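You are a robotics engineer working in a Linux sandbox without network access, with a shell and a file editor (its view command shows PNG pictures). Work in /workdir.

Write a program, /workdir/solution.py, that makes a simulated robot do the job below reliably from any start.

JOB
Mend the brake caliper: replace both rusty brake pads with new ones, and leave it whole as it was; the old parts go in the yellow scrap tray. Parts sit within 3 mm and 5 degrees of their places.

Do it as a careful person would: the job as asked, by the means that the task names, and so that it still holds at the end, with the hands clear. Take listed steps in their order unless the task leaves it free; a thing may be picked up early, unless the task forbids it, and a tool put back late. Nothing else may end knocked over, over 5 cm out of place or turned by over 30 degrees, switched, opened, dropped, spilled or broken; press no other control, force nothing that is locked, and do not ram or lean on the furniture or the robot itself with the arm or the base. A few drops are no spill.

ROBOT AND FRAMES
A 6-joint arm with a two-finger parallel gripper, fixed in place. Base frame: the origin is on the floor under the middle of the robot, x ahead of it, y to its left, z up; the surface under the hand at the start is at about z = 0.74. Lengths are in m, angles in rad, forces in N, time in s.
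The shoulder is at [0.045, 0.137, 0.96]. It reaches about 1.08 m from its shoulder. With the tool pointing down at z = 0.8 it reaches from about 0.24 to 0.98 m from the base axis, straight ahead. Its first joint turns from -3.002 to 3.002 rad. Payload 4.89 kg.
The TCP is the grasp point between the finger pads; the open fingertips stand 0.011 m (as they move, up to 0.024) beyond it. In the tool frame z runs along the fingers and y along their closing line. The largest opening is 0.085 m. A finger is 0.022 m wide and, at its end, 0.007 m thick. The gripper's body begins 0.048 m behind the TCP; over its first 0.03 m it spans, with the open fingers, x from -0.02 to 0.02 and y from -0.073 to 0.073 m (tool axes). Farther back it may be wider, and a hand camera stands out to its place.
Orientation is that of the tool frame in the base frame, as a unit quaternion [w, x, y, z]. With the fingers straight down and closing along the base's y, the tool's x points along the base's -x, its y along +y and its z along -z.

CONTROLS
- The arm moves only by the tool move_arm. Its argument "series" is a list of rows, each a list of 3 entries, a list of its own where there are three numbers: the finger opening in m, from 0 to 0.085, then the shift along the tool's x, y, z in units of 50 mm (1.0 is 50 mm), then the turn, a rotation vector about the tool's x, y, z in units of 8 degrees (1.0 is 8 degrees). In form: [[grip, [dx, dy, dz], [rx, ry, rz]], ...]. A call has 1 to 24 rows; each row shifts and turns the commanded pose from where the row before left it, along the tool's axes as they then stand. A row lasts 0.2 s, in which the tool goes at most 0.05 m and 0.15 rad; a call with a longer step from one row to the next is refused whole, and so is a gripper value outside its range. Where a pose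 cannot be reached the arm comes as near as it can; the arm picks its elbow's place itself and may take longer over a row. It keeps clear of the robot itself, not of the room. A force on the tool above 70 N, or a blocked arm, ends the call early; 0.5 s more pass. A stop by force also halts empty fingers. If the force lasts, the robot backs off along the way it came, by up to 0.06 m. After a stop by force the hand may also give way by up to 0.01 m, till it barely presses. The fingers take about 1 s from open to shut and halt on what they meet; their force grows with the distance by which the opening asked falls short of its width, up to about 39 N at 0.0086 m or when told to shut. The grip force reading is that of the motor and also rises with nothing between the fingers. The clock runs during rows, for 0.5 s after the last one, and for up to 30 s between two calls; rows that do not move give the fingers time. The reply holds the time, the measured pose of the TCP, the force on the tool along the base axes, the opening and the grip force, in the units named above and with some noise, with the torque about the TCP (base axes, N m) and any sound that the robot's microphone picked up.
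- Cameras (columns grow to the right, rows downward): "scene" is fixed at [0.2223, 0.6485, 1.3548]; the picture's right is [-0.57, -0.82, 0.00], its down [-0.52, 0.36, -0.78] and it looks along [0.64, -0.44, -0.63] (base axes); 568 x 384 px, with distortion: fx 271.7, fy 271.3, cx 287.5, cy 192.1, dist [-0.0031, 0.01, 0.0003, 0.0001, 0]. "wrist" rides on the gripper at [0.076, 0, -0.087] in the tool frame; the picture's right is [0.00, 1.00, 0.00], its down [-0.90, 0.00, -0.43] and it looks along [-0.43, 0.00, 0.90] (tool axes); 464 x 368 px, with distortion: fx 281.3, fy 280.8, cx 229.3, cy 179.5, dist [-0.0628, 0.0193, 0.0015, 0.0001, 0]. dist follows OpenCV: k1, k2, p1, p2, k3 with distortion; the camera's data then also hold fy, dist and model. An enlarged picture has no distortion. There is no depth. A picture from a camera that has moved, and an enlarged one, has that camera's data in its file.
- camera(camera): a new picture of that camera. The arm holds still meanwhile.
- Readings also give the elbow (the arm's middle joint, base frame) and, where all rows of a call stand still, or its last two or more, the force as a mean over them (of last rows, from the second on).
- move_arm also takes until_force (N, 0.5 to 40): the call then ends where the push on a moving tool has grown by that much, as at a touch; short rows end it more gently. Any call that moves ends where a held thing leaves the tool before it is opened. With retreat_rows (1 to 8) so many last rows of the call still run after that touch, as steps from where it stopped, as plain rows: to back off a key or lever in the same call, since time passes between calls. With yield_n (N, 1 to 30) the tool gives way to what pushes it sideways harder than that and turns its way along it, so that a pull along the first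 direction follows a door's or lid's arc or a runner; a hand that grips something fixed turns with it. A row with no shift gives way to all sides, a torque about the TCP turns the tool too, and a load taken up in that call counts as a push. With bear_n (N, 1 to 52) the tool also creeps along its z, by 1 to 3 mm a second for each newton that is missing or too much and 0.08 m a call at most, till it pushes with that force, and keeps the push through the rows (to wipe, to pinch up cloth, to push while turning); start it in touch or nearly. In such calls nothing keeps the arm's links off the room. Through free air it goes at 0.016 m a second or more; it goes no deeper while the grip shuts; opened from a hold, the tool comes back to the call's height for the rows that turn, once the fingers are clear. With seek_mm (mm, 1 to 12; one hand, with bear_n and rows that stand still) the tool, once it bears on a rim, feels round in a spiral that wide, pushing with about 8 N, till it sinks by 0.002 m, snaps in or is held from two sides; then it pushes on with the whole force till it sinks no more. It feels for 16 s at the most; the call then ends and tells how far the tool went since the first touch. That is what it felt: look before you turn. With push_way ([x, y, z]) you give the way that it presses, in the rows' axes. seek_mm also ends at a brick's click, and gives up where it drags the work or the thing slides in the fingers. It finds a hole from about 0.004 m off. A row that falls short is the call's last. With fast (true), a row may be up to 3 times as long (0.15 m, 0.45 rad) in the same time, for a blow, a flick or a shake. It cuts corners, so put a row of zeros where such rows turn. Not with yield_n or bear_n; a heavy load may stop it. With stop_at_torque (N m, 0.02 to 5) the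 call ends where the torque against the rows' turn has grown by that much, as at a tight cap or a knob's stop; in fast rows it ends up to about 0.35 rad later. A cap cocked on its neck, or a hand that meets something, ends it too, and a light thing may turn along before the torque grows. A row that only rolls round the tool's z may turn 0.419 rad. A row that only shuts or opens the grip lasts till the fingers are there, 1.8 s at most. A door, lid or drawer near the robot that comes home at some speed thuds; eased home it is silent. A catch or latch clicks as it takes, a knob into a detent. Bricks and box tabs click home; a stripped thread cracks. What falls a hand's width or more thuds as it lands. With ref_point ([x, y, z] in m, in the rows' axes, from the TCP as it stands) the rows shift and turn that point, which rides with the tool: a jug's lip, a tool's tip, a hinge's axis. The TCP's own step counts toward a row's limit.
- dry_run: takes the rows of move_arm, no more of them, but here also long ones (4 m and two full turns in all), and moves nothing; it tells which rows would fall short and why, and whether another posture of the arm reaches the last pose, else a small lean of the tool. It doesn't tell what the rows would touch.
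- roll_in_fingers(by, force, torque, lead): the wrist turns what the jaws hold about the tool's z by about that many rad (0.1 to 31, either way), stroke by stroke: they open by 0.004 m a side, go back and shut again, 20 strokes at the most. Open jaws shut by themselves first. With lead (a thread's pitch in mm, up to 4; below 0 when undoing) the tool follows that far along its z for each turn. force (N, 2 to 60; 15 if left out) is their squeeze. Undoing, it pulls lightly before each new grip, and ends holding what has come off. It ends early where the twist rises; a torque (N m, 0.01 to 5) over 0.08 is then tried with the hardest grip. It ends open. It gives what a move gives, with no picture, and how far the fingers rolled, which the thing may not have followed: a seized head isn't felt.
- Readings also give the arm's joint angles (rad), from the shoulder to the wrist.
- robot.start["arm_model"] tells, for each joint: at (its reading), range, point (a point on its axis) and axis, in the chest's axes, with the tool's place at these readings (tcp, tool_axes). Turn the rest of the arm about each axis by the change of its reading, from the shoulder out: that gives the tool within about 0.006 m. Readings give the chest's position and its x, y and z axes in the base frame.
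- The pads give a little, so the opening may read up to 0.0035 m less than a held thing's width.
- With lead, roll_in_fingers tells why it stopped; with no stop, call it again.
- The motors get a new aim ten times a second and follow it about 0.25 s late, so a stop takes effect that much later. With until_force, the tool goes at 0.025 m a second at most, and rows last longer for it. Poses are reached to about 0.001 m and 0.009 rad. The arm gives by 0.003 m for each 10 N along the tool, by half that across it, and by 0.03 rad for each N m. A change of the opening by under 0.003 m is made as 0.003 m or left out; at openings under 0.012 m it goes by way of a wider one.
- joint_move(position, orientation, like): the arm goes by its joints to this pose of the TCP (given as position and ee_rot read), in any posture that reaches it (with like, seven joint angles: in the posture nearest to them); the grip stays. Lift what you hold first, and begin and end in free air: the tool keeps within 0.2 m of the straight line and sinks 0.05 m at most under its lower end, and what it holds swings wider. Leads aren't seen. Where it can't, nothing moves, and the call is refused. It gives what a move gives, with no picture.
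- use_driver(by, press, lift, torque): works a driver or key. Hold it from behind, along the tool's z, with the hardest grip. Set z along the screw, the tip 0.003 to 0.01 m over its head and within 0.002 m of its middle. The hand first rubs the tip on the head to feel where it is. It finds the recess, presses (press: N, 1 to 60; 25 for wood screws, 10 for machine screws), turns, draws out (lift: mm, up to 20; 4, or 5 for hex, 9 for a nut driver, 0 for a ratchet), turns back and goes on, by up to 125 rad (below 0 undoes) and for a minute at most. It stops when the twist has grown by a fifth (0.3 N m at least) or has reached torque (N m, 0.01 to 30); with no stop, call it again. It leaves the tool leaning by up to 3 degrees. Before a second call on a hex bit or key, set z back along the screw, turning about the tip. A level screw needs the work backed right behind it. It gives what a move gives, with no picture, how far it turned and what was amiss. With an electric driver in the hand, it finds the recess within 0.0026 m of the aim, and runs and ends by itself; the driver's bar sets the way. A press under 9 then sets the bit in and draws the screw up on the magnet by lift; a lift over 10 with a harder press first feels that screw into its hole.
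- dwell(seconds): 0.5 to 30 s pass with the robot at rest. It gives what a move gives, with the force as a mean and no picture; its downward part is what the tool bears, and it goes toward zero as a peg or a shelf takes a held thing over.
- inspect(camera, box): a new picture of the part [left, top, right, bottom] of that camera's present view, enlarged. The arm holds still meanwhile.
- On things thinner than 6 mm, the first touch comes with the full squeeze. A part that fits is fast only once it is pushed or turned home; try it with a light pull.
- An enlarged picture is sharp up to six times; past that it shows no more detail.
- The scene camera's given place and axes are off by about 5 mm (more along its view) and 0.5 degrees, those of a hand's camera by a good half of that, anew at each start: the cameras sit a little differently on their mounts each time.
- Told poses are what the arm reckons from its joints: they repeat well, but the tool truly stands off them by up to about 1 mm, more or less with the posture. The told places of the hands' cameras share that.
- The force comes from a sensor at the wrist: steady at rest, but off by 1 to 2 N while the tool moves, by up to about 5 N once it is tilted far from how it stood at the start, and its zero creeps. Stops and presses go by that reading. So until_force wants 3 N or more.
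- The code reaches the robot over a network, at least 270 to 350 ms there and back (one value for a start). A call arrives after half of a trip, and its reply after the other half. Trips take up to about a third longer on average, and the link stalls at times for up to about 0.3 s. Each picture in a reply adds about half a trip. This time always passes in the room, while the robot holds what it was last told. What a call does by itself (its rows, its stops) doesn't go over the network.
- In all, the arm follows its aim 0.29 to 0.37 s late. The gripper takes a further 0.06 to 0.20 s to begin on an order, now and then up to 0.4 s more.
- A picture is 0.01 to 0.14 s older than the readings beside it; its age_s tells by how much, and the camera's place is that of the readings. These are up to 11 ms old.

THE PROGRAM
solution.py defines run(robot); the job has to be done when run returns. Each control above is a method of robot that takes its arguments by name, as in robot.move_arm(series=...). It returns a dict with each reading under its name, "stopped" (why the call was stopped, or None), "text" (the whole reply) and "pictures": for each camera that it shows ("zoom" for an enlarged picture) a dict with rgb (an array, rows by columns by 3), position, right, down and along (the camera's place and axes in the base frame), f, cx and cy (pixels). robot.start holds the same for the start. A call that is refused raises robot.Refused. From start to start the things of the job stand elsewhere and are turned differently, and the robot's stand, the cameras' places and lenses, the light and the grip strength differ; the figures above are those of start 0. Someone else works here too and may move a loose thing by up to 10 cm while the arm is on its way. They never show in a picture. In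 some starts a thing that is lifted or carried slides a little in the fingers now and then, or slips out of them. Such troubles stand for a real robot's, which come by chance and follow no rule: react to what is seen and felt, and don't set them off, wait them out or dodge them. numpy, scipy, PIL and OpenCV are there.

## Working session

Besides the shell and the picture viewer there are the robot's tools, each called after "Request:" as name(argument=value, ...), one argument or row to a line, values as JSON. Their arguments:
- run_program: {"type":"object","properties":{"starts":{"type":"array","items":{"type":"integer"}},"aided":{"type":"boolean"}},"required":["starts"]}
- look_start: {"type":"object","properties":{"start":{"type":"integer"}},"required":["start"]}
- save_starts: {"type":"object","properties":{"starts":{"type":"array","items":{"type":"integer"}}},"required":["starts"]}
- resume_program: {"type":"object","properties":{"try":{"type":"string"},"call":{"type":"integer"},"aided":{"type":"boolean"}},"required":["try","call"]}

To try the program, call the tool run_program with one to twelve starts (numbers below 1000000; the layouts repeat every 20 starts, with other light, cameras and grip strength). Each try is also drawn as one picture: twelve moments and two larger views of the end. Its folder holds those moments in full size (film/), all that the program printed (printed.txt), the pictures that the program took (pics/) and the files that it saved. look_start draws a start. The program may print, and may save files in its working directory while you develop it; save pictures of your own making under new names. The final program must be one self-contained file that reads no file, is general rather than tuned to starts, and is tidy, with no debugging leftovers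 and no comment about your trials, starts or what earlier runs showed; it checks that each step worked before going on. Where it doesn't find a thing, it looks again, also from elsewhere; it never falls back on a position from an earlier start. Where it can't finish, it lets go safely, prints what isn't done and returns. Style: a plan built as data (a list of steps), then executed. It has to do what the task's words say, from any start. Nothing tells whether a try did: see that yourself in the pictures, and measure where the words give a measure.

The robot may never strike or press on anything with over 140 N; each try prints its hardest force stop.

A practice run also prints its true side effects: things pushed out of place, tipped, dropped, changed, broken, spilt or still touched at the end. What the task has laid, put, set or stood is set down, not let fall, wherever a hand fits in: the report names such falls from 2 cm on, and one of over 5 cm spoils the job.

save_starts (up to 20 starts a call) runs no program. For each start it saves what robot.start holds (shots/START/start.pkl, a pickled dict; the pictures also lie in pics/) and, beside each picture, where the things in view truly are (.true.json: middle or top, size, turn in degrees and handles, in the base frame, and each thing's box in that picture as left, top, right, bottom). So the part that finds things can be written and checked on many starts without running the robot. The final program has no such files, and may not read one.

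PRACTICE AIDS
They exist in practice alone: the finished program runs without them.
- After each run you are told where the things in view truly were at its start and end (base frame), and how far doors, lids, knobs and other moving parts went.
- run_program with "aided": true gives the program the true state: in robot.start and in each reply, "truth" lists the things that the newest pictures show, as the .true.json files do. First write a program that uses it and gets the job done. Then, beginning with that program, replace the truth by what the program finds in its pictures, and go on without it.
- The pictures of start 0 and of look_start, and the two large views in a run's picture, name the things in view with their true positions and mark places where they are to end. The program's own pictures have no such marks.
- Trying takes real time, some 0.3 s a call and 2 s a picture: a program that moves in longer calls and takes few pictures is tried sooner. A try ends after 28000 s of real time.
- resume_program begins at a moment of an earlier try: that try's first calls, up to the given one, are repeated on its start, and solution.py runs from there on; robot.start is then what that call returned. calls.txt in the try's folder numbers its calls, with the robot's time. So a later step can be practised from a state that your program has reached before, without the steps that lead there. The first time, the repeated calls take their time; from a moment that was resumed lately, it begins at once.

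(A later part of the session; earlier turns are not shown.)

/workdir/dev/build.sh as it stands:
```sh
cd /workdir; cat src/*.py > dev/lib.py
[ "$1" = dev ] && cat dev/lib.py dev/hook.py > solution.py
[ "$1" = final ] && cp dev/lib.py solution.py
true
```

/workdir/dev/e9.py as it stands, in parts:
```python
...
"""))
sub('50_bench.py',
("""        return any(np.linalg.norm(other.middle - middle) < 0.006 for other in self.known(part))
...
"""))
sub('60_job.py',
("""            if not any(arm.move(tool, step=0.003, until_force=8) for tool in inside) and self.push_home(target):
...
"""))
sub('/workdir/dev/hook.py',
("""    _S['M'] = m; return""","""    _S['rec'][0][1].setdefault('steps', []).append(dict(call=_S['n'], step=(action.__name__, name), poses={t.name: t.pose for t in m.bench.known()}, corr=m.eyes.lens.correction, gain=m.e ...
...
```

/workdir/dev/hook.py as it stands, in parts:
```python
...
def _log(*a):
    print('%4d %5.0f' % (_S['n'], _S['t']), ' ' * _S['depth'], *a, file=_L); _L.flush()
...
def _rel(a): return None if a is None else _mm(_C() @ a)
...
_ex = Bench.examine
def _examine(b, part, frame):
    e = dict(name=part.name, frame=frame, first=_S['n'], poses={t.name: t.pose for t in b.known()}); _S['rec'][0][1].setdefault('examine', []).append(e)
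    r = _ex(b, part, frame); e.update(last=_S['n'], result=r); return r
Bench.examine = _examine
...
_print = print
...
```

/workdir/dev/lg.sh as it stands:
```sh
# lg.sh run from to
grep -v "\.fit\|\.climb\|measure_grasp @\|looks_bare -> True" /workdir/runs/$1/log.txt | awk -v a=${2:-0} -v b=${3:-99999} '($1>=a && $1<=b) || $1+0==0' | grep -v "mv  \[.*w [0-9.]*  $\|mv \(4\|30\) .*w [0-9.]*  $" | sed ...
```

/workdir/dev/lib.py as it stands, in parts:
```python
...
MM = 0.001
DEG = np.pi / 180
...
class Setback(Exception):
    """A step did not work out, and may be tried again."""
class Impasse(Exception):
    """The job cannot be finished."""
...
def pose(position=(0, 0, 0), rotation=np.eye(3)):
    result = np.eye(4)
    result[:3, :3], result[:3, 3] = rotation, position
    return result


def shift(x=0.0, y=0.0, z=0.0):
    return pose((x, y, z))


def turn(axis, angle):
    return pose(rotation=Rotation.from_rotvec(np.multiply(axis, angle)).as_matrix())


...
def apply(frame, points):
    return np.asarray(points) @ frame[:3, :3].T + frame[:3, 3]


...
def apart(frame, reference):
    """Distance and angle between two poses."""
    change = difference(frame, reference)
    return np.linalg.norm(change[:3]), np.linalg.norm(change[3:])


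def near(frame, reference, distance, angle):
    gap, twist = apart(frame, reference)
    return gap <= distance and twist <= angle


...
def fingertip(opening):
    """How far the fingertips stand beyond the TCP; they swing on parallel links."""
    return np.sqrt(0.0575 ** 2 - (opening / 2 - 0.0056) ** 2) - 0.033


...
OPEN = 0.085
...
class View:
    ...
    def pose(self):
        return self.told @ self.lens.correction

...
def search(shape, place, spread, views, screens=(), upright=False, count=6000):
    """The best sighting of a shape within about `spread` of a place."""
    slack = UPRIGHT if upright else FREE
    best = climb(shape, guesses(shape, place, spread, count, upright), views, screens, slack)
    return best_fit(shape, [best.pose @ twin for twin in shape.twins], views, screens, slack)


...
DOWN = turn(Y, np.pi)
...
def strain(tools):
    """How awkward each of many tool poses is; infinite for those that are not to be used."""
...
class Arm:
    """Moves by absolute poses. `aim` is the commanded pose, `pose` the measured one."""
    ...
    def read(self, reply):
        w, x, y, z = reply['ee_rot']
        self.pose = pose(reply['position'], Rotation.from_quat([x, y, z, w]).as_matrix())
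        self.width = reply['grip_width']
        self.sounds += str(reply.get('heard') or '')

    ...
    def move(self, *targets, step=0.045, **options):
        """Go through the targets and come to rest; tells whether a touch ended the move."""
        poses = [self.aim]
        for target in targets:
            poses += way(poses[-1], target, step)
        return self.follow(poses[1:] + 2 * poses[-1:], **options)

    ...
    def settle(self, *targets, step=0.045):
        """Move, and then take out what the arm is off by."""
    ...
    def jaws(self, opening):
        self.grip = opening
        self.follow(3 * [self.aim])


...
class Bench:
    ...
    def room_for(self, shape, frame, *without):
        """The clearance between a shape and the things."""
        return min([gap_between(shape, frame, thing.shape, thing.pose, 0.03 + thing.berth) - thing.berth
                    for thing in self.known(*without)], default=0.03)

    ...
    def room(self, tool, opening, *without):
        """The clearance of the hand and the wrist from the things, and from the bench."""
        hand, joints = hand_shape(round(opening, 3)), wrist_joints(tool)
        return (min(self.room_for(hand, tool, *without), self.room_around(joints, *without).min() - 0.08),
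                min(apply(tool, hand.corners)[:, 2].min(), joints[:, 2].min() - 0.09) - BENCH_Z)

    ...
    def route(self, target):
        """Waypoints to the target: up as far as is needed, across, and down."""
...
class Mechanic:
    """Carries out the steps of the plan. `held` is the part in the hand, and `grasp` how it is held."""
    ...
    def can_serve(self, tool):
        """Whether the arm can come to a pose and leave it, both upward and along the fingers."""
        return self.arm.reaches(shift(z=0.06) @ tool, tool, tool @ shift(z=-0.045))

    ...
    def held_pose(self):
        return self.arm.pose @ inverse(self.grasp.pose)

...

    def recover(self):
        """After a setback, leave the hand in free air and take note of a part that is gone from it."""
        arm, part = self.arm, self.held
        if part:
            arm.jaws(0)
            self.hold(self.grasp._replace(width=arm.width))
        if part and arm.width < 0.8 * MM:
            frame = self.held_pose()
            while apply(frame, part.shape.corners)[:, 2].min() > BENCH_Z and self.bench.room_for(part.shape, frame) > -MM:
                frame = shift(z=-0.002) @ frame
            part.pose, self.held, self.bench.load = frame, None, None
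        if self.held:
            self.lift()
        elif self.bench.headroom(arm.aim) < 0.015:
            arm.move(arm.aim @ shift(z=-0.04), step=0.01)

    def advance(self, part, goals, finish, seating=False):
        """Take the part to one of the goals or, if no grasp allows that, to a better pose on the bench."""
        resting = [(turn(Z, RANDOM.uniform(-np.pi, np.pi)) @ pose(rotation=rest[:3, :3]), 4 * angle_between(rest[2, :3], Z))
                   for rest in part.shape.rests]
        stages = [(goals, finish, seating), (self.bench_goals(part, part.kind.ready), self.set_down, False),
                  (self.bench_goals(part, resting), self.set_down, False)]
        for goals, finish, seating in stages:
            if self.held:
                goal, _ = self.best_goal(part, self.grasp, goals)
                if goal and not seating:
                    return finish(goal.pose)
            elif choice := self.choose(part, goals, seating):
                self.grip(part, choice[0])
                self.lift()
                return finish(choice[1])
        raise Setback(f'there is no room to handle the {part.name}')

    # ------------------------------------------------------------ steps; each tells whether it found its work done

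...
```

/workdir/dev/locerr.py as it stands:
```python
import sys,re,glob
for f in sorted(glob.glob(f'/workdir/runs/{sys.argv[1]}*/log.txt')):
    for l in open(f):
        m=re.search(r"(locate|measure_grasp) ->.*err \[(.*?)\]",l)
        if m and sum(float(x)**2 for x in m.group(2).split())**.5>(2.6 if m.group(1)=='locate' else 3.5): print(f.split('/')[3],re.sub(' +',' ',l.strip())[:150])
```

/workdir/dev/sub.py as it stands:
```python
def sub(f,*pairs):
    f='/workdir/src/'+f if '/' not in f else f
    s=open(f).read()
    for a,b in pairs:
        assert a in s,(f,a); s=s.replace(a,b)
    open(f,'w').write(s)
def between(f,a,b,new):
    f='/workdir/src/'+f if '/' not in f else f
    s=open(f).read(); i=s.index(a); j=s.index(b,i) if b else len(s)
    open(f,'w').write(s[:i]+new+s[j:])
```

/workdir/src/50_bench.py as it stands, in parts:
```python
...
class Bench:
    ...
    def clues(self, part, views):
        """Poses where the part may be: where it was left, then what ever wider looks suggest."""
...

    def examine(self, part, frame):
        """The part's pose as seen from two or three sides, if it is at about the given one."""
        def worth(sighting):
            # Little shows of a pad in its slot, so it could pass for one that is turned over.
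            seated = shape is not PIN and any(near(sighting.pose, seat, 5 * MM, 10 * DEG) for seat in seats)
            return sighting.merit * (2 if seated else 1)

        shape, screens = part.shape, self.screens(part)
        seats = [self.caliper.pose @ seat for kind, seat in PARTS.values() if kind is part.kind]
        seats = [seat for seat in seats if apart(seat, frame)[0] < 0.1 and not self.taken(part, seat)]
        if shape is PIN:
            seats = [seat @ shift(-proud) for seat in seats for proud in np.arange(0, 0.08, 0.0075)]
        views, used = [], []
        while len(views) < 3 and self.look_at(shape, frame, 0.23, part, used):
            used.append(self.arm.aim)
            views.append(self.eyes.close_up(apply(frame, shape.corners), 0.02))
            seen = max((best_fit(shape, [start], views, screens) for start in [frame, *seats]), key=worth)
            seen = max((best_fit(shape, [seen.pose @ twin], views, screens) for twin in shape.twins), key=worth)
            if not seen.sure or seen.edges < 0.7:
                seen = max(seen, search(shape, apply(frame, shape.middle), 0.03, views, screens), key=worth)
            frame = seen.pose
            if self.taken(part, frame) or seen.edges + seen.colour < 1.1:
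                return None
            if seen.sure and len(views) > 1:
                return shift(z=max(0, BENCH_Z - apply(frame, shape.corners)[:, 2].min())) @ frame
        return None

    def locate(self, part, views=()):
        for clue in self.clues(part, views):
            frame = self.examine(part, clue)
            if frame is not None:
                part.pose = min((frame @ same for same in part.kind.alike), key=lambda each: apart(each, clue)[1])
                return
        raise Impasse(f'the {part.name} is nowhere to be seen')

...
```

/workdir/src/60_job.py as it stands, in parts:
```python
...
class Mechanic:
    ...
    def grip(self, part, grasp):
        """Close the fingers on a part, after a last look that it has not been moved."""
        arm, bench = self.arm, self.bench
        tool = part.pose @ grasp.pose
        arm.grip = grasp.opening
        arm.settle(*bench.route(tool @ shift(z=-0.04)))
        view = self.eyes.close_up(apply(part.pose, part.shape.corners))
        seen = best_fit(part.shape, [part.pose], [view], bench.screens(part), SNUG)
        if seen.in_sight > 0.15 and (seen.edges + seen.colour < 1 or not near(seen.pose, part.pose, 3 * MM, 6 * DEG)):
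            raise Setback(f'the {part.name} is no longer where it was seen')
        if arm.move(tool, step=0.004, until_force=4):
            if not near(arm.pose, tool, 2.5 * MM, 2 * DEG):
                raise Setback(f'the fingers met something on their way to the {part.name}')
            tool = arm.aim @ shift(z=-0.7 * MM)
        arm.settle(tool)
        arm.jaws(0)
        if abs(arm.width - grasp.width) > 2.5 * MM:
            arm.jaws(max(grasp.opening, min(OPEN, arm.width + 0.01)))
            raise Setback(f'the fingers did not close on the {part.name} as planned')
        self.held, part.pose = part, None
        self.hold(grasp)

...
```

Request:
resume_program(
  try="011_start17",
  call=329,
  aided=true,
)

```text
start 17: the program ran to its end; ended at 879 s after 83 calls; force stops 1, the hardest at 70 N; side effects: none; picture: runs/014_start17/film.png
truly, at the start (base frame, m): new brake pad middle [0.514, 0.182, 0.769], turned -46.0 degrees; new brake pad middle [0.774, 0.245, 0.769], turned 91.0 degrees; anti-rattle plate middle [0.495, 0.396, 0.837], turned -45.0 degrees; retaining pin middle [0.475, 0.41, 0.827], turned -45.0 degrees; retaining pin middle [0.509, 0.376, 0.827], turned -45.0 degrees; rusty brake pad middle [0.479, 0.38, 0.806], turned -45.0 degrees; rusty brake pad middle [0.511, 0.412, 0.806], turned 135.0 degrees; yellow scrap tray top [0.322, 0.576, 0.744], turned -45.0 degrees; yellow scrap tray middle [0.322, 0.576, 0.755], turned -45.0 degrees
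truly, at the end (base frame, m): new brake pad middle [0.482, 0.383, 0.806], turned -45.0 degrees; new brake pad middle [0.508, 0.409, 0.806], turned 135.0 degrees; anti-rattle plate middle [0.495, 0.396, 0.837], turned -45.0 degrees; retaining pin middle [0.648, 0.091, 0.745], turned -45.0 degrees; retaining pin middle [0.055, 0.563, 0.745], turned 128.0 degrees; rusty brake pad middle [0.294, 0.607, 0.748], turned 44.0 degrees; rusty brake pad middle [0.338, 0.533, 0.748], turned -135.0 degrees; yellow scrap tray top [0.322, 0.576, 0.744], turned -45.0 degrees; yellow scrap tray middle [0.322, 0.576, 0.755], turned -45.0 degrees
trial right pin: stopped in row 9: the force on the tool passed its limit at 70 N (the readings are from after the stop)
Both pads are replaced, and the caliper is whole again.
```

```bash
cd /workdir/dev && grep "locate\|mv 25" ../runs/014_start17/log.txt | sed 's/: the force on the tool changed b//; s/  */ /g' | cut -c1-140
```

```text
 7 707 locate -> ('right pin', '[-237.4 337.3 7.1 30.0 2.6 0.8]', 'err [-0.5 0.6 -0.0] y-45.0 t88')
 13 725 mv 25 [-236.4 365.6 36.8] F [-0.1 -3.7 7.8] w 0.0 
 20 737 locate -> ('right pin', '[-236.7 365.7 7.1 31.0 2.3 0.5]', 'err [0.0 0.4 0.1] y-45.0 t88')
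 27 758 mv 25 [-196.1 384.3 31.6] F [-0.1 0.3 0.6] w 0.0 row 9: the force on the tool passed its 
 34 770 locate -> ('right pin', '[-236.4 379.6 7.3 30.7 1.3 -3.8]', 'err [-0.5 0.2 0.3] y42.0 t88')
 42 794 mv 25 [-236.8 408.6 36.7] F [0.2 -3.3 8.2] w 0.0 
 49 806 locate -> ('right pin', '[-236.4 409.0 7.2 31.0 1.4 -4.0]', 'err [-0.6 -0.2 -0.0] y41.0 t88')
 55 826 mv 25 [-195.8 436.3 32.9] F [0.1 -2.4 8.6] w 0.0 
 62 838 locate -> ('right pin', '[-236.4 434.5 7.1 30.8 0.6 -6.2]', 'err [-0.1 0.1 0.1] y128.0 t88')
 68 848 locate -> ('near rusty pad', '[25.6 291.5 6.0 89.6 -0.5 -0.8]', 'err [-0.3 0.7 -0.8] y44.0 t90')
 74 864 mv 25 [7.0 291.4 35.2] F [2.3 -0.0 6.2] w 0.0 
 81 876 locate -> ('near rusty pad', '[8.7 291.2 5.7 90.4 -0.8 -0.7]', 'err [-0.3 0.3 -1.2] y44.0 t90')
```

```bash
cd /workdir/dev && export OMP_NUM_THREADS=1 && cat > e10.py <<'E'
from sub import *
sub('60_job.py',
("    def recover(self):",'''    def drag_clear(self, part):
        """Rest the shut fingers on a part that cannot be gripped, and slide it toward more room."""
        arm, bench = self.arm, self.bench
        skin = apply(part.pose, part.shape.skin)
        top = skin[skin[:, 2] > skin[:, 2].max() - 1.5 * MM].mean(0)
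        course = max((turn(Z, angle * DEG) for angle in range(0, 360, 15)), key=lambda each: sum(
            bench.room_for(part.shape, pose(apply(each, far * X)) @ part.pose, part) for far in (0.01, 0.025, 0.05)))
        tools = np.array([pose(top) @ course @ turn(Y, lean * DEG) @ turn(Z, yaw * DEG) @ DOWN @ shift(z=-fingertip(0))
                          for lean in (0, 15, 30, 45) for yaw in range(0, 360, 45)])
        rooms = np.array([bench.room(tool, 0, part)[0] for tool in tools])
        costs = np.where(rooms > MM, strain(tools) + 4 * MM / np.maximum(rooms, MM), np.inf)
        tool = tools[costs.argmin()]
        if np.isinf(costs.min()) or not self.can_serve(tool):
            raise Setback(f'there is no room to handle the {part.name}')
        arm.jaws(0)
        arm.settle(*bench.route(tool @ shift(z=-0.03)))
        arm.move(tool @ shift(z=0.004), step=0.0015, until_force=4)
        start = arm.pose
        arm.move(shift(z=-0.0025) @ arm.aim)
        arm.move(pose(apply(course, 0.05 * X)) @ arm.aim, step=0.002, until_force=12)
        part.pose = shift(*(arm.pose - start)[:2, 3]) @ part.pose
        arm.move(arm.aim @ shift(z=-0.04), step=0.008)

    def recover(self):'''),
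("""        raise Setback(f'there is no room to handle the {part.name}')

    # ---""","""        if self.held:
            raise Impasse(f'there is no room to put the {part.name} down')
        return self.drag_clear(part)

    # ---"""))
E
python e10.py; cat > inject.py <<'E'

_grip, _follow = Mechanic.grip, Arm.follow
_I = dict(left=None, n=0, rng=np.random.default_rng())
def _g2(m, part, grasp):
    _I['left'] = None
    _grip(m, part, grasp)
    if _I['n'] < 4 and _I['rng'].random() < 0.3: _I['left'] = int(_I['rng'].integers(3, 45))
def _f2(arm, poses, **k):
    M = _S['M']
    if _I['left'] is not None and M.held and arm.grip == 0:
        if _I['left'] < len(poses):
            n, _I['left'] = _I['left'], None
            if _follow(arm, poses[:n + 1], **k): return True
            _I['n'] += 1; _log('DROP', M.held.name, _rel(M.held_pose()))
            arm.jaws(min(OPEN, arm.width + 0.012)); arm.jaws(0)
            raise Setback('injected')
        _I['left'] -= len(poses)
    return _follow(arm, poses, **k)
Mechanic.grip, Arm.follow = _g2, _f2
def print(*a, **k):
    if 'file' not in k: _log('!!!', *a)
    if 'file' in k or str(a[0]).startswith(('Stopped', 'Both')): _print(*a, **k)
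E
cat >> build.sh <<'E'
[ "$1" = inject ] && cat dev/lib.py dev/hook.py dev/inject.py > solution.py
true
E
sh build.sh dev
```

```text
(no output)
```

Request:
run_program(
  starts=[30,31,33,38,39,20,21,25],
  aided=true,
)

```text
start 30: the program ran to its end; ended at 1175 s after 561 calls; force stops 0; side effects: none; picture: runs/015_start30/film.png
truly, at the start (base frame, m): new brake pad middle [0.777, 0.179, 0.769], turned -24.0 degrees; new brake pad middle [0.449, 0.205, 0.769], turned 107.0 degrees; anti-rattle plate middle [0.46, 0.431, 0.837], turned -45.0 degrees; retaining pin middle [0.44, 0.445, 0.827], turned -45.0 degrees; retaining pin middle [0.474, 0.411, 0.827], turned -45.0 degrees; rusty brake pad middle [0.443, 0.415, 0.806], turned -45.0 degrees; rusty brake pad middle [0.476, 0.448, 0.806], turned 135.0 degrees; yellow scrap tray top [0.287, 0.612, 0.744], turned -45.0 degrees; yellow scrap tray middle [0.287, 0.612, 0.755], turned -45.0 degrees
truly, at the end (base frame, m): new brake pad middle [0.446, 0.418, 0.806], turned -45.0 degrees; new brake pad middle [0.473, 0.445, 0.806], turned 135.0 degrees; anti-rattle plate middle [0.46, 0.432, 0.837], turned -45.0 degrees; retaining pin middle [0.44, 0.445, 0.827], turned -46.0 degrees; retaining pin middle [0.474, 0.411, 0.827], turned -44.0 degrees; rusty brake pad middle [0.273, 0.654, 0.748], turned 45.0 degrees; rusty brake pad middle [0.321, 0.575, 0.748], turned -136.0 degrees; yellow scrap tray top [0.286, 0.612, 0.744], turned -45.0 degrees; brake pad leaflet middle [0.67, 0.496, 0.873], turned -40.0 degrees; yellow scrap tray middle [0.286, 0.612, 0.755], turned -45.0 degrees; pad stand middle [0.608, 0.24, 0.752], turned -45.0 degrees
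Both pads are replaced, and the caliper is whole again.

start 31: the program ran to its end; ended at 1144 s after 522 calls; force stops 0; side effects: none; picture: runs/015_start31/film.png
truly, at the start (base frame, m): new brake pad middle [0.615, -0.375, 0.769], turned 37.0 degrees; new brake pad middle [0.439, -0.309, 0.769], turned -80.0 degrees; anti-rattle plate middle [0.58, -0.12, 0.837], turned -90.0 degrees; retaining pin middle [0.576, -0.096, 0.827], turned -90.0 degrees; retaining pin middle [0.576, -0.144, 0.827], turned -90.0 degrees; rusty brake pad middle [0.557, -0.12, 0.806], turned -90.0 degrees; rusty brake pad middle [0.603, -0.12, 0.806], turned 90.0 degrees; yellow scrap tray top [0.585, 0.13, 0.744], turned -90.0 degrees; yellow scrap tray middle [0.585, 0.13, 0.755], turned -90.0 degrees
truly, at the end (base frame, m): new brake pad middle [0.599, -0.12, 0.806], turned 90.0 degrees; new brake pad middle [0.561, -0.12, 0.806], turned -90.0 degrees; anti-rattle plate middle [0.58, -0.12, 0.837], turned -90.0 degrees; retaining pin middle [0.576, -0.096, 0.827], turned -90.0 degrees; retaining pin middle [0.576, -0.144, 0.827], turned -91.0 degrees; rusty brake pad middle [0.605, 0.086, 0.748], turned -1.0 degrees; rusty brake pad middle [0.603, 0.175, 0.748], turned -180.0 degrees; yellow scrap tray top [0.585, 0.13, 0.744], turned -90.0 degrees; brake pad leaflet middle [0.82, -0.238, 0.873], turned -106.0 degrees; pad stand middle [0.55, -0.36, 0.752], turned -90.0 degrees; yellow scrap tray middle [0.585, 0.13, 0.755], turned -90.0 degrees
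fit plate: the fingers did not close on the plate as planned
Both pads are replaced, and the caliper is whole again.

start 33: the program ran to its end; ended at 1188 s after 552 calls; force stops 0; side effects: none; picture: runs/015_start33/film.png
truly, at the start (base frame, m): new brake pad middle [0.718, 0.468, 0.769], turned 143.0 degrees; new brake pad middle [0.347, 0.522, 0.748], turned 99.0 degrees; anti-rattle plate middle [0.46, 0.573, 0.837], turned -45.0 degrees; retaining pin middle [0.44, 0.587, 0.827], turned -45.0 degrees; retaining pin middle [0.474, 0.553, 0.827], turned -45.0 degrees; rusty brake pad middle [0.443, 0.556, 0.806], turned -45.0 degrees; rusty brake pad middle [0.476, 0.589, 0.806], turned 135.0 degrees; yellow scrap tray top [0.287, 0.753, 0.744], turned -45.0 degrees
truly, at the end (base frame, m): new brake pad middle [0.474, 0.587, 0.806], turned 135.0 degrees; new brake pad middle [0.446, 0.56, 0.806], turned -45.0 degrees; anti-rattle plate middle [0.46, 0.574, 0.837], turned -47.0 degrees; retaining pin middle [0.44, 0.587, 0.827], turned -46.0 degrees; retaining pin middle [0.474, 0.553, 0.827], turned -45.0 degrees; rusty brake pad middle [0.269, 0.799, 0.748], turned 46.0 degrees; rusty brake pad middle [0.335, 0.733, 0.748], turned -136.0 degrees; yellow scrap tray top [0.287, 0.753, 0.744], turned -45.0 degrees; yellow scrap tray middle [0.287, 0.753, 0.755], turned -45.0 degrees; brake pad leaflet middle [0.628, 0.789, 0.873], turned -58.0 degrees; pad stand middle [0.608, 0.382, 0.752], turned -45.0 degrees
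fit near new pad: stopped in row 14: the held thing left the tool
Both pads are replaced, and the caliper is whole again.

start 38: the program ran to its end; ended at 1103 s after 523 calls; force stops 0; side effects: none; picture: runs/015_start38/film.png
truly, at the start (base frame, m): new brake pad middle [0.582, -0.135, 0.769], turned 79.0 degrees; new brake pad middle [0.832, -0.218, 0.769], turned -172.0 degrees; anti-rattle plate middle [0.78, -0.07, 0.837], turned -90.0 degrees; retaining pin middle [0.776, -0.046, 0.827], turned -90.0 degrees; retaining pin middle [0.776, -0.094, 0.827], turned -90.0 degrees; rusty brake pad middle [0.757, -0.07, 0.806], turned -90.0 degrees; rusty brake pad middle [0.803, -0.07, 0.806], turned 90.0 degrees; yellow scrap tray top [0.785, 0.18, 0.744], turned -90.0 degrees; pad stand middle [0.75, -0.31, 0.752], turned -90.0 degrees
truly, at the end (base frame, m): new brake pad middle [0.799, -0.07, 0.806], turned 90.0 degrees; new brake pad middle [0.761, -0.071, 0.806], turned -90.0 degrees; anti-rattle plate middle [0.779, -0.07, 0.837], turned -90.0 degrees; retaining pin middle [0.776, -0.046, 0.827], turned -91.0 degrees; retaining pin middle [0.776, -0.094, 0.827], turned -91.0 degrees; rusty brake pad middle [0.805, 0.222, 0.748], turned 2.0 degrees; rusty brake pad middle [0.805, 0.137, 0.748], turned 180.0 degrees; yellow scrap tray top [0.785, 0.18, 0.744], turned -90.0 degrees; yellow scrap tray middle [0.785, 0.18, 0.755], turned -90.0 degrees; brake pad leaflet middle [1.106, -0.095, 0.873], turned -98.0 degrees; pad stand middle [0.75, -0.31, 0.752], turned -90.0 degrees
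fit plate: the fingers did not close on the plate as planned
Both pads are replaced, and the caliper is whole again.

start 39: the program ran to its end; ended at 1371 s after 698 calls; force stops 0; side effects: none; picture: runs/015_start39/film.png
truly, at the start (base frame, m): new brake pad middle [0.521, 0.042, 0.769], turned 17.0 degrees; new brake pad middle [0.52, -0.326, 0.769], turned -101.0 degrees; anti-rattle plate middle [0.68, 0.03, 0.837], turned -90.0 degrees; retaining pin middle [0.676, 0.054, 0.827], turned -90.0 degrees; rusty brake pad middle [0.657, 0.03, 0.806], turned -90.0 degrees; yellow scrap tray top [0.685, 0.28, 0.744], turned -90.0 degrees; yellow scrap tray middle [0.685, 0.28, 0.755], turned -90.0 degrees
truly, at the end (base frame, m): new brake pad middle [0.661, 0.03, 0.806], turned -90.0 degrees; new brake pad middle [0.699, 0.029, 0.806], turned 90.0 degrees; anti-rattle plate middle [0.68, 0.029, 0.837], turned 90.0 degrees; retaining pin middle [0.676, 0.054, 0.827], turned -91.0 degrees; retaining pin middle [0.676, 0.006, 0.827], turned -91.0 degrees; rusty brake pad middle [0.705, 0.32, 0.748], turned 3.0 degrees; rusty brake pad middle [0.707, 0.236, 0.748], turned -178.0 degrees; yellow scrap tray top [0.685, 0.28, 0.744], turned -90.0 degrees; brake pad leaflet middle [0.931, 0.146, 0.873], turned -103.0 degrees; yellow scrap tray middle [0.685, 0.28, 0.755], turned -90.0 degrees; pad stand middle [0.65, -0.21, 0.752], turned -90.0 degrees
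fit plate: stopped in row 9: the held thing left the tool
fit plate: the fingers did not close on the plate as planned
Both pads are replaced, and the caliper is whole again.

start 20: the program ran to its end; ended at 1058 s after 504 calls; force stops 0; side effects: none; picture: runs/015_start20/film.png
truly, at the start (base frame, m): new brake pad middle [0.503, -0.372, 0.769], turned 151.0 degrees; new brake pad middle [0.524, -0.156, 0.769], turned -60.0 degrees; anti-rattle plate middle [0.68, -0.07, 0.837], turned -90.0 degrees; retaining pin middle [0.676, -0.046, 0.827], turned -90.0 degrees; retaining pin middle [0.676, -0.094, 0.827], turned -90.0 degrees; rusty brake pad middle [0.657, -0.07, 0.806], turned -90.0 degrees; rusty brake pad middle [0.703, -0.07, 0.806], turned 90.0 degrees; yellow scrap tray top [0.685, 0.18, 0.744], turned -90.0 degrees; yellow scrap tray middle [0.685, 0.18, 0.755], turned -90.0 degrees
truly, at the end (base frame, m): new brake pad middle [0.699, -0.07, 0.806], turned 90.0 degrees; new brake pad middle [0.661, -0.07, 0.806], turned -90.0 degrees; anti-rattle plate middle [0.679, -0.07, 0.837], turned -89.0 degrees; retaining pin middle [0.676, -0.046, 0.827], turned -91.0 degrees; retaining pin middle [0.676, -0.094, 0.827], turned -91.0 degrees; rusty brake pad middle [0.703, 0.222, 0.748], turned 1.0 degrees; rusty brake pad middle [0.705, 0.14, 0.748], turned -180.0 degrees; yellow scrap tray top [0.685, 0.18, 0.744], turned -90.0 degrees; yellow scrap tray middle [0.685, 0.18, 0.755], turned -90.0 degrees; pad stand middle [0.65, -0.31, 0.752], turned -90.0 degrees; brake pad leaflet middle [0.999, -0.07, 0.873], turned -90.0 degrees
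Both pads are replaced, and the caliper is whole again.

start 21: the program ran to its end; ended at 1011 s after 498 calls; force stops 0; side effects: none; picture: runs/015_start21/film.png
truly, at the start (base frame, m): new brake pad middle [0.745, 0.327, 0.769], turned 176.0 degrees; new brake pad middle [0.72, 0.498, 0.769], turned 19.0 degrees; anti-rattle plate middle [0.53, 0.502, 0.837], turned -45.0 degrees; retaining pin middle [0.51, 0.516, 0.827], turned -45.0 degrees; retaining pin middle [0.544, 0.482, 0.827], turned -45.0 degrees; rusty brake pad middle [0.514, 0.485, 0.806], turned -45.0 degrees; rusty brake pad middle [0.547, 0.518, 0.806], turned 135.0 degrees; yellow scrap tray top [0.357, 0.682, 0.744], turned -45.0 degrees; pad stand middle [0.679, 0.311, 0.752], turned -45.0 degrees
truly, at the end (base frame, m): new brake pad middle [0.544, 0.515, 0.806], turned 135.0 degrees; new brake pad middle [0.517, 0.488, 0.806], turned -45.0 degrees; anti-rattle plate middle [0.53, 0.501, 0.837], turned -45.0 degrees; retaining pin middle [0.51, 0.515, 0.827], turned -45.0 degrees; retaining pin middle [0.544, 0.482, 0.827], turned -45.0 degrees; rusty brake pad middle [0.34, 0.726, 0.748], turned 43.0 degrees; rusty brake pad middle [0.374, 0.638, 0.748], turned -135.0 degrees; yellow scrap tray top [0.357, 0.682, 0.744], turned -45.0 degrees; yellow scrap tray middle [0.357, 0.682, 0.755], turned -45.0 degrees; pad stand middle [0.679, 0.311, 0.752], turned -45.0 degrees; brake pad leaflet middle [0.663, 0.801, 0.873], turned -47.0 degrees
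Both pads are replaced, and the caliper is whole again.

start 25: the program ran to its end; ended at 1203 s after 580 calls; force stops 0; side effects: none; picture: runs/015_start25/film.png
truly, at the start (base frame, m): new brake pad middle [0.772, 0.048, 0.769], turned -86.0 degrees; new brake pad middle [0.72, 0.472, 0.748], turned -68.0 degrees; anti-rattle plate middle [0.601, 0.431, 0.837], turned -45.0 degrees; retaining pin middle [0.581, 0.445, 0.827], turned -45.0 degrees; retaining pin middle [0.615, 0.411, 0.827], turned -45.0 degrees; rusty brake pad middle [0.585, 0.415, 0.806], turned -45.0 degrees; rusty brake pad middle [0.618, 0.448, 0.806], turned 135.0 degrees; yellow scrap tray top [0.428, 0.612, 0.744], turned -45.0 degrees
truly, at the end (base frame, m): new brake pad middle [0.614, 0.445, 0.806], turned 135.0 degrees; new brake pad middle [0.588, 0.417, 0.806], turned -45.0 degrees; anti-rattle plate middle [0.601, 0.431, 0.837], turned -45.0 degrees; retaining pin middle [0.581, 0.445, 0.827], turned -45.0 degrees; retaining pin middle [0.615, 0.411, 0.827], turned -45.0 degrees; rusty brake pad middle [0.415, 0.654, 0.748], turned 44.0 degrees; rusty brake pad middle [0.477, 0.593, 0.748], turned -133.0 degrees; yellow scrap tray top [0.428, 0.612, 0.744], turned -45.0 degrees; yellow scrap tray middle [0.428, 0.612, 0.755], turned -45.0 degrees; brake pad leaflet middle [0.773, 0.695, 0.873], turned -44.0 degrees; pad stand middle [0.75, 0.24, 0.752], turned -45.0 degrees
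fit near new pad: stopped in row 5: the held thing left the tool
Both pads are replaced, and the caliper is whole again.
```

```bash
cd /workdir/dev && for r in 015_start31 015_start38; do grep -B7 -A9 -m1 "did not close" ../runs/$r/log.txt | sed 's/: the force on the tool changed b//; s/  */ /g' | cut -c1-140 | grep -v "mv \[.*w 2"; echo; done; sh lg.sh 015_start39 | awk '/=== fit plate/,/=== drive/' | grep -v search | cut -c1-150; python locerr.py 015
```

```text
 288 631 locate -> ('plate', '[-130.5 -80.2 14.5 0.3 0.4 0.0]', 'err [0.6 -0.3 0.4] y-90.0 t0')
 290 631 choose -> ('w12 o27 [0.0 0.0 29.5 0.0 180.0 0.0] c0.9', 'tilt 1 0', '[0.0 0.0 96.0 0.0 0.0 0.0]')
 292 637 .fit [-130.6 -80.1 14.5 0.2 0.5 0.0] in 0.83 e 0.30 c 1.00 m 29 
 293 641 mv 4 [-130.7 -80.5 44.5] F [1.1 0.5 2.5] w 26.8 
 297 648 mv [-130.3 -80.0 43.9] F [0.7 0.3 1.5] w 0.0 
 298 651 !!! fit plate: the fingers did not close on the plate as planned
 302 656 .fit [-130.2 -80.3 13.2 0.8 -1.4 -0.2] in 0.86 e 0.25 c 1.00 m 17 
 302 656 .fit [-130.3 -80.3 13.0 0.5 -1.8 -0.4] in 0.86 e 0.25 c 1.00 m 16 
 302 656 .search [-108.9 -49.9 23.4 94.8 -92.1 -51.3] in 0.73 e 0.38 c 0.97 m 24 
 305 662 .fit [-108.8 -50.0 23.6 94.9 -92.6 -51.3] in 0.78 e 0.28 c 0.99 m 38 
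 305 662 .fit [-108.9 -50.0 23.8 94.8 -92.8 -51.5] in 0.77 e 0.28 c 0.99 m 36 
 305 662 .search [-96.1 -56.7 14.3 98.5 -93.1 -51.4] in 0.74 e 0.45 c 0.92 m 83 
 308 670 .fit [-96.1 -57.0 13.5 97.9 -92.6 -49.9] in 0.80 e 0.36 c 0.94 m 59 
 308 670 .fit [-96.1 -57.0 13.5 98.1 -92.5 -49.8] in 0.80 e 0.36 c 0.94 m 60 
 308 670 .search [-59.1 -51.8 8.9 11.1 -11.4 -89.5] in 0.35 e 0.57 c 0.55 m -34 

 301 634 locate -> ('plate', '[-170.1 199.9 14.8 0.4 0.3 0.3]', 'err [0.3 -0.8 0.4] y-90.0 t0')
 303 634 choose -> ('w12 o27 [0.0 0.0 29.5 0.0 180.0 0.0] c0.9', 'tilt 0 0', '[0.0 0.0 96.0 0.0 0.0 0.0]')
 308 644 .fit [-170.1 199.8 14.7 0.4 0.3 0.4] in 0.83 e 0.17 c 1.00 m -9 
 309 648 mv 4 [-170.0 199.3 44.3] F [0.8 0.7 -0.5] w 27.6 
 311 652 mv [-170.0 199.3 44.3] F [0.7 0.7 -0.5] w 0.0 
 312 654 !!! fit plate: the fingers did not close on the plate as planned
 316 659 .fit [-169.8 200.0 13.8 -0.4 1.6 1.0] in 0.86 e 0.14 c 1.00 m -20 
 316 659 .fit [-169.8 199.9 13.5 -0.7 1.7 1.2] in 0.86 e 0.13 c 1.00 m -21 
 316 659 .search [-198.9 180.4 12.2 -1.1 -0.3 -4.6] in 0.69 e 0.50 c 1.00 m 90 
 319 666 .fit [-198.9 180.2 12.7 -0.2 2.1 -5.1] in 0.78 e 0.50 c 1.00 m 181 
 319 666 .fit [-198.9 180.2 13.1 0.2 1.8 -5.6] in 0.78 e 0.49 c 1.00 m 177 
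 319 666 .search [-221.9 182.3 13.6 0.3 -0.3 -4.5] in 0.60 e 0.90 c 1.00 m 328 S
 319 666 locate -> ('plate', '[-221.9 182.3 14.7 0.3 -0.3 -4.5]', 'err [0.6 -1.5 0.3] y-95.0 t0')
 321 666 choose -> ('w12 o27 [0.0 0.0 29.5 0.0 180.0 0.0] c0.9', 'tilt 0 0', '[0.0 0.0 96.0 0.0 0.0 0.0]')
 323 674 .fit [-221.5 182.7 14.3 0.1 0.1 -4.5] in 0.83 e 0.87 c 1.00 m 195 S

 286 606 perform =========== fit plate (real 591 cpu 99)
 292 616 locate -> ('plate', '[-169.9 -100.7 14.6 0.4 0.9 -0.1]', 'err [1.1 -0.7 0.5] y-90.0 t0')
 294 616 choose -> ('w12 o27 [0.0 0.0 29.5 0.0 180.0 0.0] c0.9', 'tilt 1 0', '[0.0 -0.0 96.0 0.0 0.0 0.0]')
 305 641 mv [-54.7 -33.9 168.3] F [-0.3 0.4 0.7] w 0.0 row 9: the held thing left the tool; th thud
 305 641 !!! fit plate: stopped in row 9: the held thing left the tool
 312 652 locate -> ('plate', '[-12.6 -4.8 92.4 -99.8 -103.9 38.2]', 'err [103.9 99.0 77.1] y-108.0 t131')
 312 652 choose -> None
 312 652 choose -> None
 316 652 choose -> ('w62 o77 [6.4 0.0 13.7 23.5 23.5 87.8] c2.4', 'tilt 13 19', '[-169.6 -0.4 14.8 -124.0 -47.3 21.5]')
 325 680 !!! fit plate: the fingers did not close on the plate as planned
 367 771 locate -> ('plate', '[-116.7 -105.1 14.6 -129.6 21.0 -9.7]', 'err [0.5 -0.8 -0.6] y-108.0 t131')
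 367 771 choose -> None
 367 771 choose -> None
 369 771 choose -> ('w62 o77 [-0.7 0.0 9.9 35.2 35.2 84.9] c1.7', 'tilt 4 4', '[-169.4 -80.0 14.8 -95.2 -102.1 46.5]')
 381 801 measure_grasp -> slid [1.0 0.2 -0.2 0.0 -1.2 0.2] err [0.1 -0.1 0.2] y4.0 t131
 384 810 mv 3 [-168.4 -80.1 25.6] F [-0.0 0.1 0.9] w 62.0 row 13
 384 810 release [-169.4 -80.1 16.0 -95.3 -102.7 46.7]
 392 822 locate -> ('plate', '[-168.7 -80.7 14.6 -94.8 -102.7 46.8]', 'err [0.8 -0.9 -0.7] y5.0 t131')
 392 822 choose -> None
 448 822 choose -> None
 450 822 choose -> ('w62 o77 [-0.7 0.0 9.9 35.2 35.2 84.9] c1.7', 'tilt 4 4', '[-170.4 -79.7 14.8 -64.9 132.0 -60.1]')
 459 868 measure_grasp -> slid [0.1 0.1 -0.4 0.1 -0.2 -0.1] err [0.1 -0.4 0.9] y142.0 t132
 462 877 mv 3 [-170.2 -79.4 24.7] F [0.4 0.0 1.2] w 62.0 row 12
 462 877 release [-170.2 -79.6 15.2 -65.1 131.9 -60.3]
 470 892 locate -> ('plate', '[-170.3 -79.9 15.0 -64.9 131.9 -60.6]', 'err [0.3 -0.3 -0.3] y142.0 t131')
 470 892 choose -> None
 474 892 choose -> ('w62 o77 [1.0 0.0 12.6 69.3 -69.3 -69.3] c1.9', 'tilt 41 55', '[-170.2 -0.4 29.4 -34.2 9.2 -29.0]')
 484 918 measure_grasp -> slid [-0.5 0.1 0.7 0.1 0.5 -0.1] err [0.1 0.8 0.2] y60.0 t35
 487 927 mv 3 [-175.4 -9.7 37.9] F [1.2 -1.8 2.2] w 62.0 row 12
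 487 927 release [-170.2 -0.4 30.0 -34.3 9.5 -29.2]
 495 942 locate -> ('plate', '[-166.2 5.5 14.6 -0.5 0.5 -30.0]', 'err [1.1 -0.6 0.5] y60.0 t0')
 497 942 choose -> ('w12 o27 [0.0 0.0 29.5 0.0 180.0 0.0] c0.9', 'tilt 1 0', '[0.0 -0.0 96.0 0.0 0.0 0.0]')
 508 965 measure_grasp -> slid [-0.3 0.3 0.2 -0.1 -0.8 0.3] err [0.8 -0.3 -0.4] y90.0 t10
 511 973 mv 8 [4.5 -0.2 139.0] F [0.1 0.4 0.2] w 12.0 
 512 975 mv 8 [9.6 -0.5 139.1] F [-0.1 0.4 0.1] w 12.0 
 513 977 mv 8 [2.1 -0.4 136.0] F [0.0 0.4 -0.3] w 12.0 
 514 978 mv 8 [0.2 -0.8 131.6] F [0.1 -0.1 -0.2] w 12.0 
 515 981 mv 4 [0.9 -1.0 125.5] F [-0.2 0.2 0.0] w 12.0 row 8
 516 982 release [0.8 -0.8 95.8 -0.2 -0.1 -0.0]
 524 997 locate -> ('plate', '[0.4 -1.4 95.6 0.5 0.6 0.2]', 'err [0.7 -1.0 -0.4] y90.0 t0')
 524 997 perform =========== drive_home right pin (real 884 cpu 149)
015_start39 199 429 measure_grasp -> slid [1.4 0.2 1.6 0.0 -1.0 0.2] err [-1.5 -4.0 4.6] y179.0 t45
015_start39 312 652 locate -> ('plate', '[-12.6 -4.8 92.4 -99.8 -103.9 38.2]', 'err [103.9 99.0 77.1] y-108.0 t131')
```

```bash
cd /workdir/dev && cat > stats.py <<'E'
import re,glob,sys,numpy as np
from collections import defaultdict
L=defaultdict(list);G=defaultdict(list)
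for f in sorted(sum((glob.glob(f'/workdir/runs/{a}*/log.txt') for a in sys.argv[1:]),[])):
    ls=open(f).read().split('\n'); name=None
    for i,l in enumerate(ls):
        m=re.search(r"locate -> \('(.*?)', '\[(.*?)\]', '(err \[(.*?)\])?",l)
        if m:
            name=m.group(1).split(' ',1)[-1]; z=float(m.group(2).split()[2]); name+=' seat' if z>55 else ' bench'
            s=re.search(r'in (\S+) e (\S+) c (\S+) m (\S+)',ls[i-1]); s2=re.search(r'in (\S+) e (\S+) c (\S+) m (\S+)',ls[i-2])
            c=[re.search(r'in (\S+) e (\S+) c (\S+) m (\S+) S',x) for x in ls[max(0,i-16):i] if x[:4]==l[:4]]; c=[[float(a) for a in x.groups()] for x in c if x]
            if not c: continue
            v=max(c,key=lambda a:a[3]); err=np.linalg.norm([float(a) for a in m.group(4).split()]) if m.group(4) else 99
            if err>6: print('BAD',f.split('/')[3],l[:5],name,v,round(err))
            else: L[name].append(v)
        if 'choose -> (' in l and i+1<len(ls):
            s=[re.search(r'\.fit .* in (\S+) e (\S+) c (\S+) m (\S+)',x) for x in ls[i+1:i+6]]; s=[x for x in s if x]
            bad=any('!!!' in x for x in ls[i+1:i+8])
            if s and not bad: G[name].append([float(a) for a in s[0].groups()])
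            elif s: print('gripbad',f.split('/')[3],l[:5],name,s[0].groups())
np.set_printoptions(precision=2,suppress=True)
for D in (L,G):
    for k,v in sorted(D.items()): v=np.array(v); print(k,len(v),'min',v.min(0),'p10',np.percentile(v,10,axis=0))
    print()
E
python stats.py 010 011 015
```

```text
gripbad 010_start16  111  plate seat ('0.74', '0.89', '0.99', '178')
gripbad 011_start14  343  pin bench ('0.71', '0.91', '0.96', '72')
BAD 011_start14  401  pin seat [0.56, 0.7, 0.63, 22.0] 15
gripbad 011_start17  433  pin bench ('0.73', '0.41', '0.40', '-40')
gripbad 011_start17  473  pin bench ('0.73', '0.46', '0.38', '-37')
gripbad 011_start7  184  rusty pad seat ('0.42', '0.93', '0.90', '53')
gripbad 015_start31  290  plate bench ('0.83', '0.30', '1.00', '29')
gripbad 015_start33  265  new pad bench ('0.78', '0.88', '0.99', '108')
gripbad 015_start38  303  plate bench ('0.83', '0.17', '1.00', '-9')
gripbad 015_start39  294  plate bench ('0.86', '0.87', '0.99', '201')
BAD 015_start39  312  plate seat [0.73, 0.57, 0.77, 76.0] 163
gripbad 015_start39  316  plate seat ('0.79', '0.41', '0.73', '-17')
new pad bench 85 min [  0.55   0.72   0.92 170.  ] p10 [  0.62   0.81   0.95 226.6 ]
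new pad seat 40 min [ 0.47  0.77  0.71 85.  ] p10 [ 0.48  0.79  0.75 99.7 ]
pin bench 209 min [ 0.86  0.7   0.78 79.  ] p10 [  0.87   0.88   0.92 157.  ]
pin seat 150 min [ 0.49  0.73  0.76 68.  ] p10 [ 0.51  0.83  0.82 81.  ]
plate bench 46 min [  0.6    0.77   0.83 270.  ] p10 [  0.87   0.79   0.96 368.  ]
plate seat 54 min [  0.76   0.83   0.98 343.  ] p10 [  0.77   0.84   0.99 364.  ]
rusty pad bench 43 min [  0.68   0.79   0.8  183.  ] p10 [  0.9    0.82   0.93 246.4 ]
rusty pad seat 41 min [ 0.3   0.77  0.72 90.  ] p10 [  0.34   0.82   0.78 100.  ]

new pad bench 44 min [ 0.6   0.82  0.87 70.  ] p10 [ 0.62  0.83  0.91 78.  ]
pin bench 153 min [ 0.67  0.57  0.86 25.  ] p10 [ 0.73  0.92  0.94 76.4 ]
pin seat 69 min [ 0.31  0.72  0.77 16.  ] p10 [ 0.35  0.9   0.86 30.  ]
plate bench 23 min [ 0.81  0.77  0.72 92.  ] p10 [  0.83   0.83   0.84 142.8 ]
plate seat 19 min [  0.71   0.87   1.   174.  ] p10 [  0.71   0.88   1.   174.  ]
rusty pad bench 3 min [ 0.63  0.69  0.82 68.  ] p10 [ 0.68  0.74  0.85 70.6 ]
rusty pad seat 40 min [ 0.24  0.71  0.73 38.  ] p10 [ 0.42  0.9   0.76 41.9 ]
```

```bash
cd /workdir/dev && export OMP_NUM_THREADS=1 && cat > e11.py <<'E'
from sub import *
sub('50_bench.py',
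("def examine(self, part, frame):","def examine(self, part, frame, least):"),
("if seen.sure and len(views) > 1:","if seen.sure and min(seen.edges, seen.colour) > least and len(views) > 1:"),
("""        for clue in self.clues(part, views):
            frame = self.examine(part, clue)
            if frame is not None:
                part.pose = min((frame @ same for same in part.kind.alike), key=lambda each: apart(each, clue)[1])
                return
""","""        \"\"\"Follow up all clues; if none gives a clear sighting, do so again and settle for less.\"\"\"
        for least in (0.65, 0.55):
            for clue in self.clues(part, views):
                frame = self.examine(part, clue, least)
                if frame is not None:
                    part.pose = min((frame @ same for same in part.kind.alike), key=lambda each: apart(each, clue)[1])
                    return
"""))
sub('60_job.py',
("""        if seen.in_sight > 0.15 and (seen.edges + seen.colour < 1 or not near(seen.pose, part.pose, 3 * MM, 6 * DEG)):
""","""        unmoved = min(seen.edges, seen.colour) > 0.48 and near(seen.pose, part.pose, 3 * MM, 6 * DEG)
        if seen.in_sight > 0.15 and not unmoved:
"""))
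sub('/workdir/dev/hook.py',("def _examine(b, part, frame):","def _examine(b, part, frame, *a):"),("_ex(b, part, frame)","_ex(b, part, frame, *a)"))
E
python e11.py; sh build.sh inject
```

```text
(no output)
```

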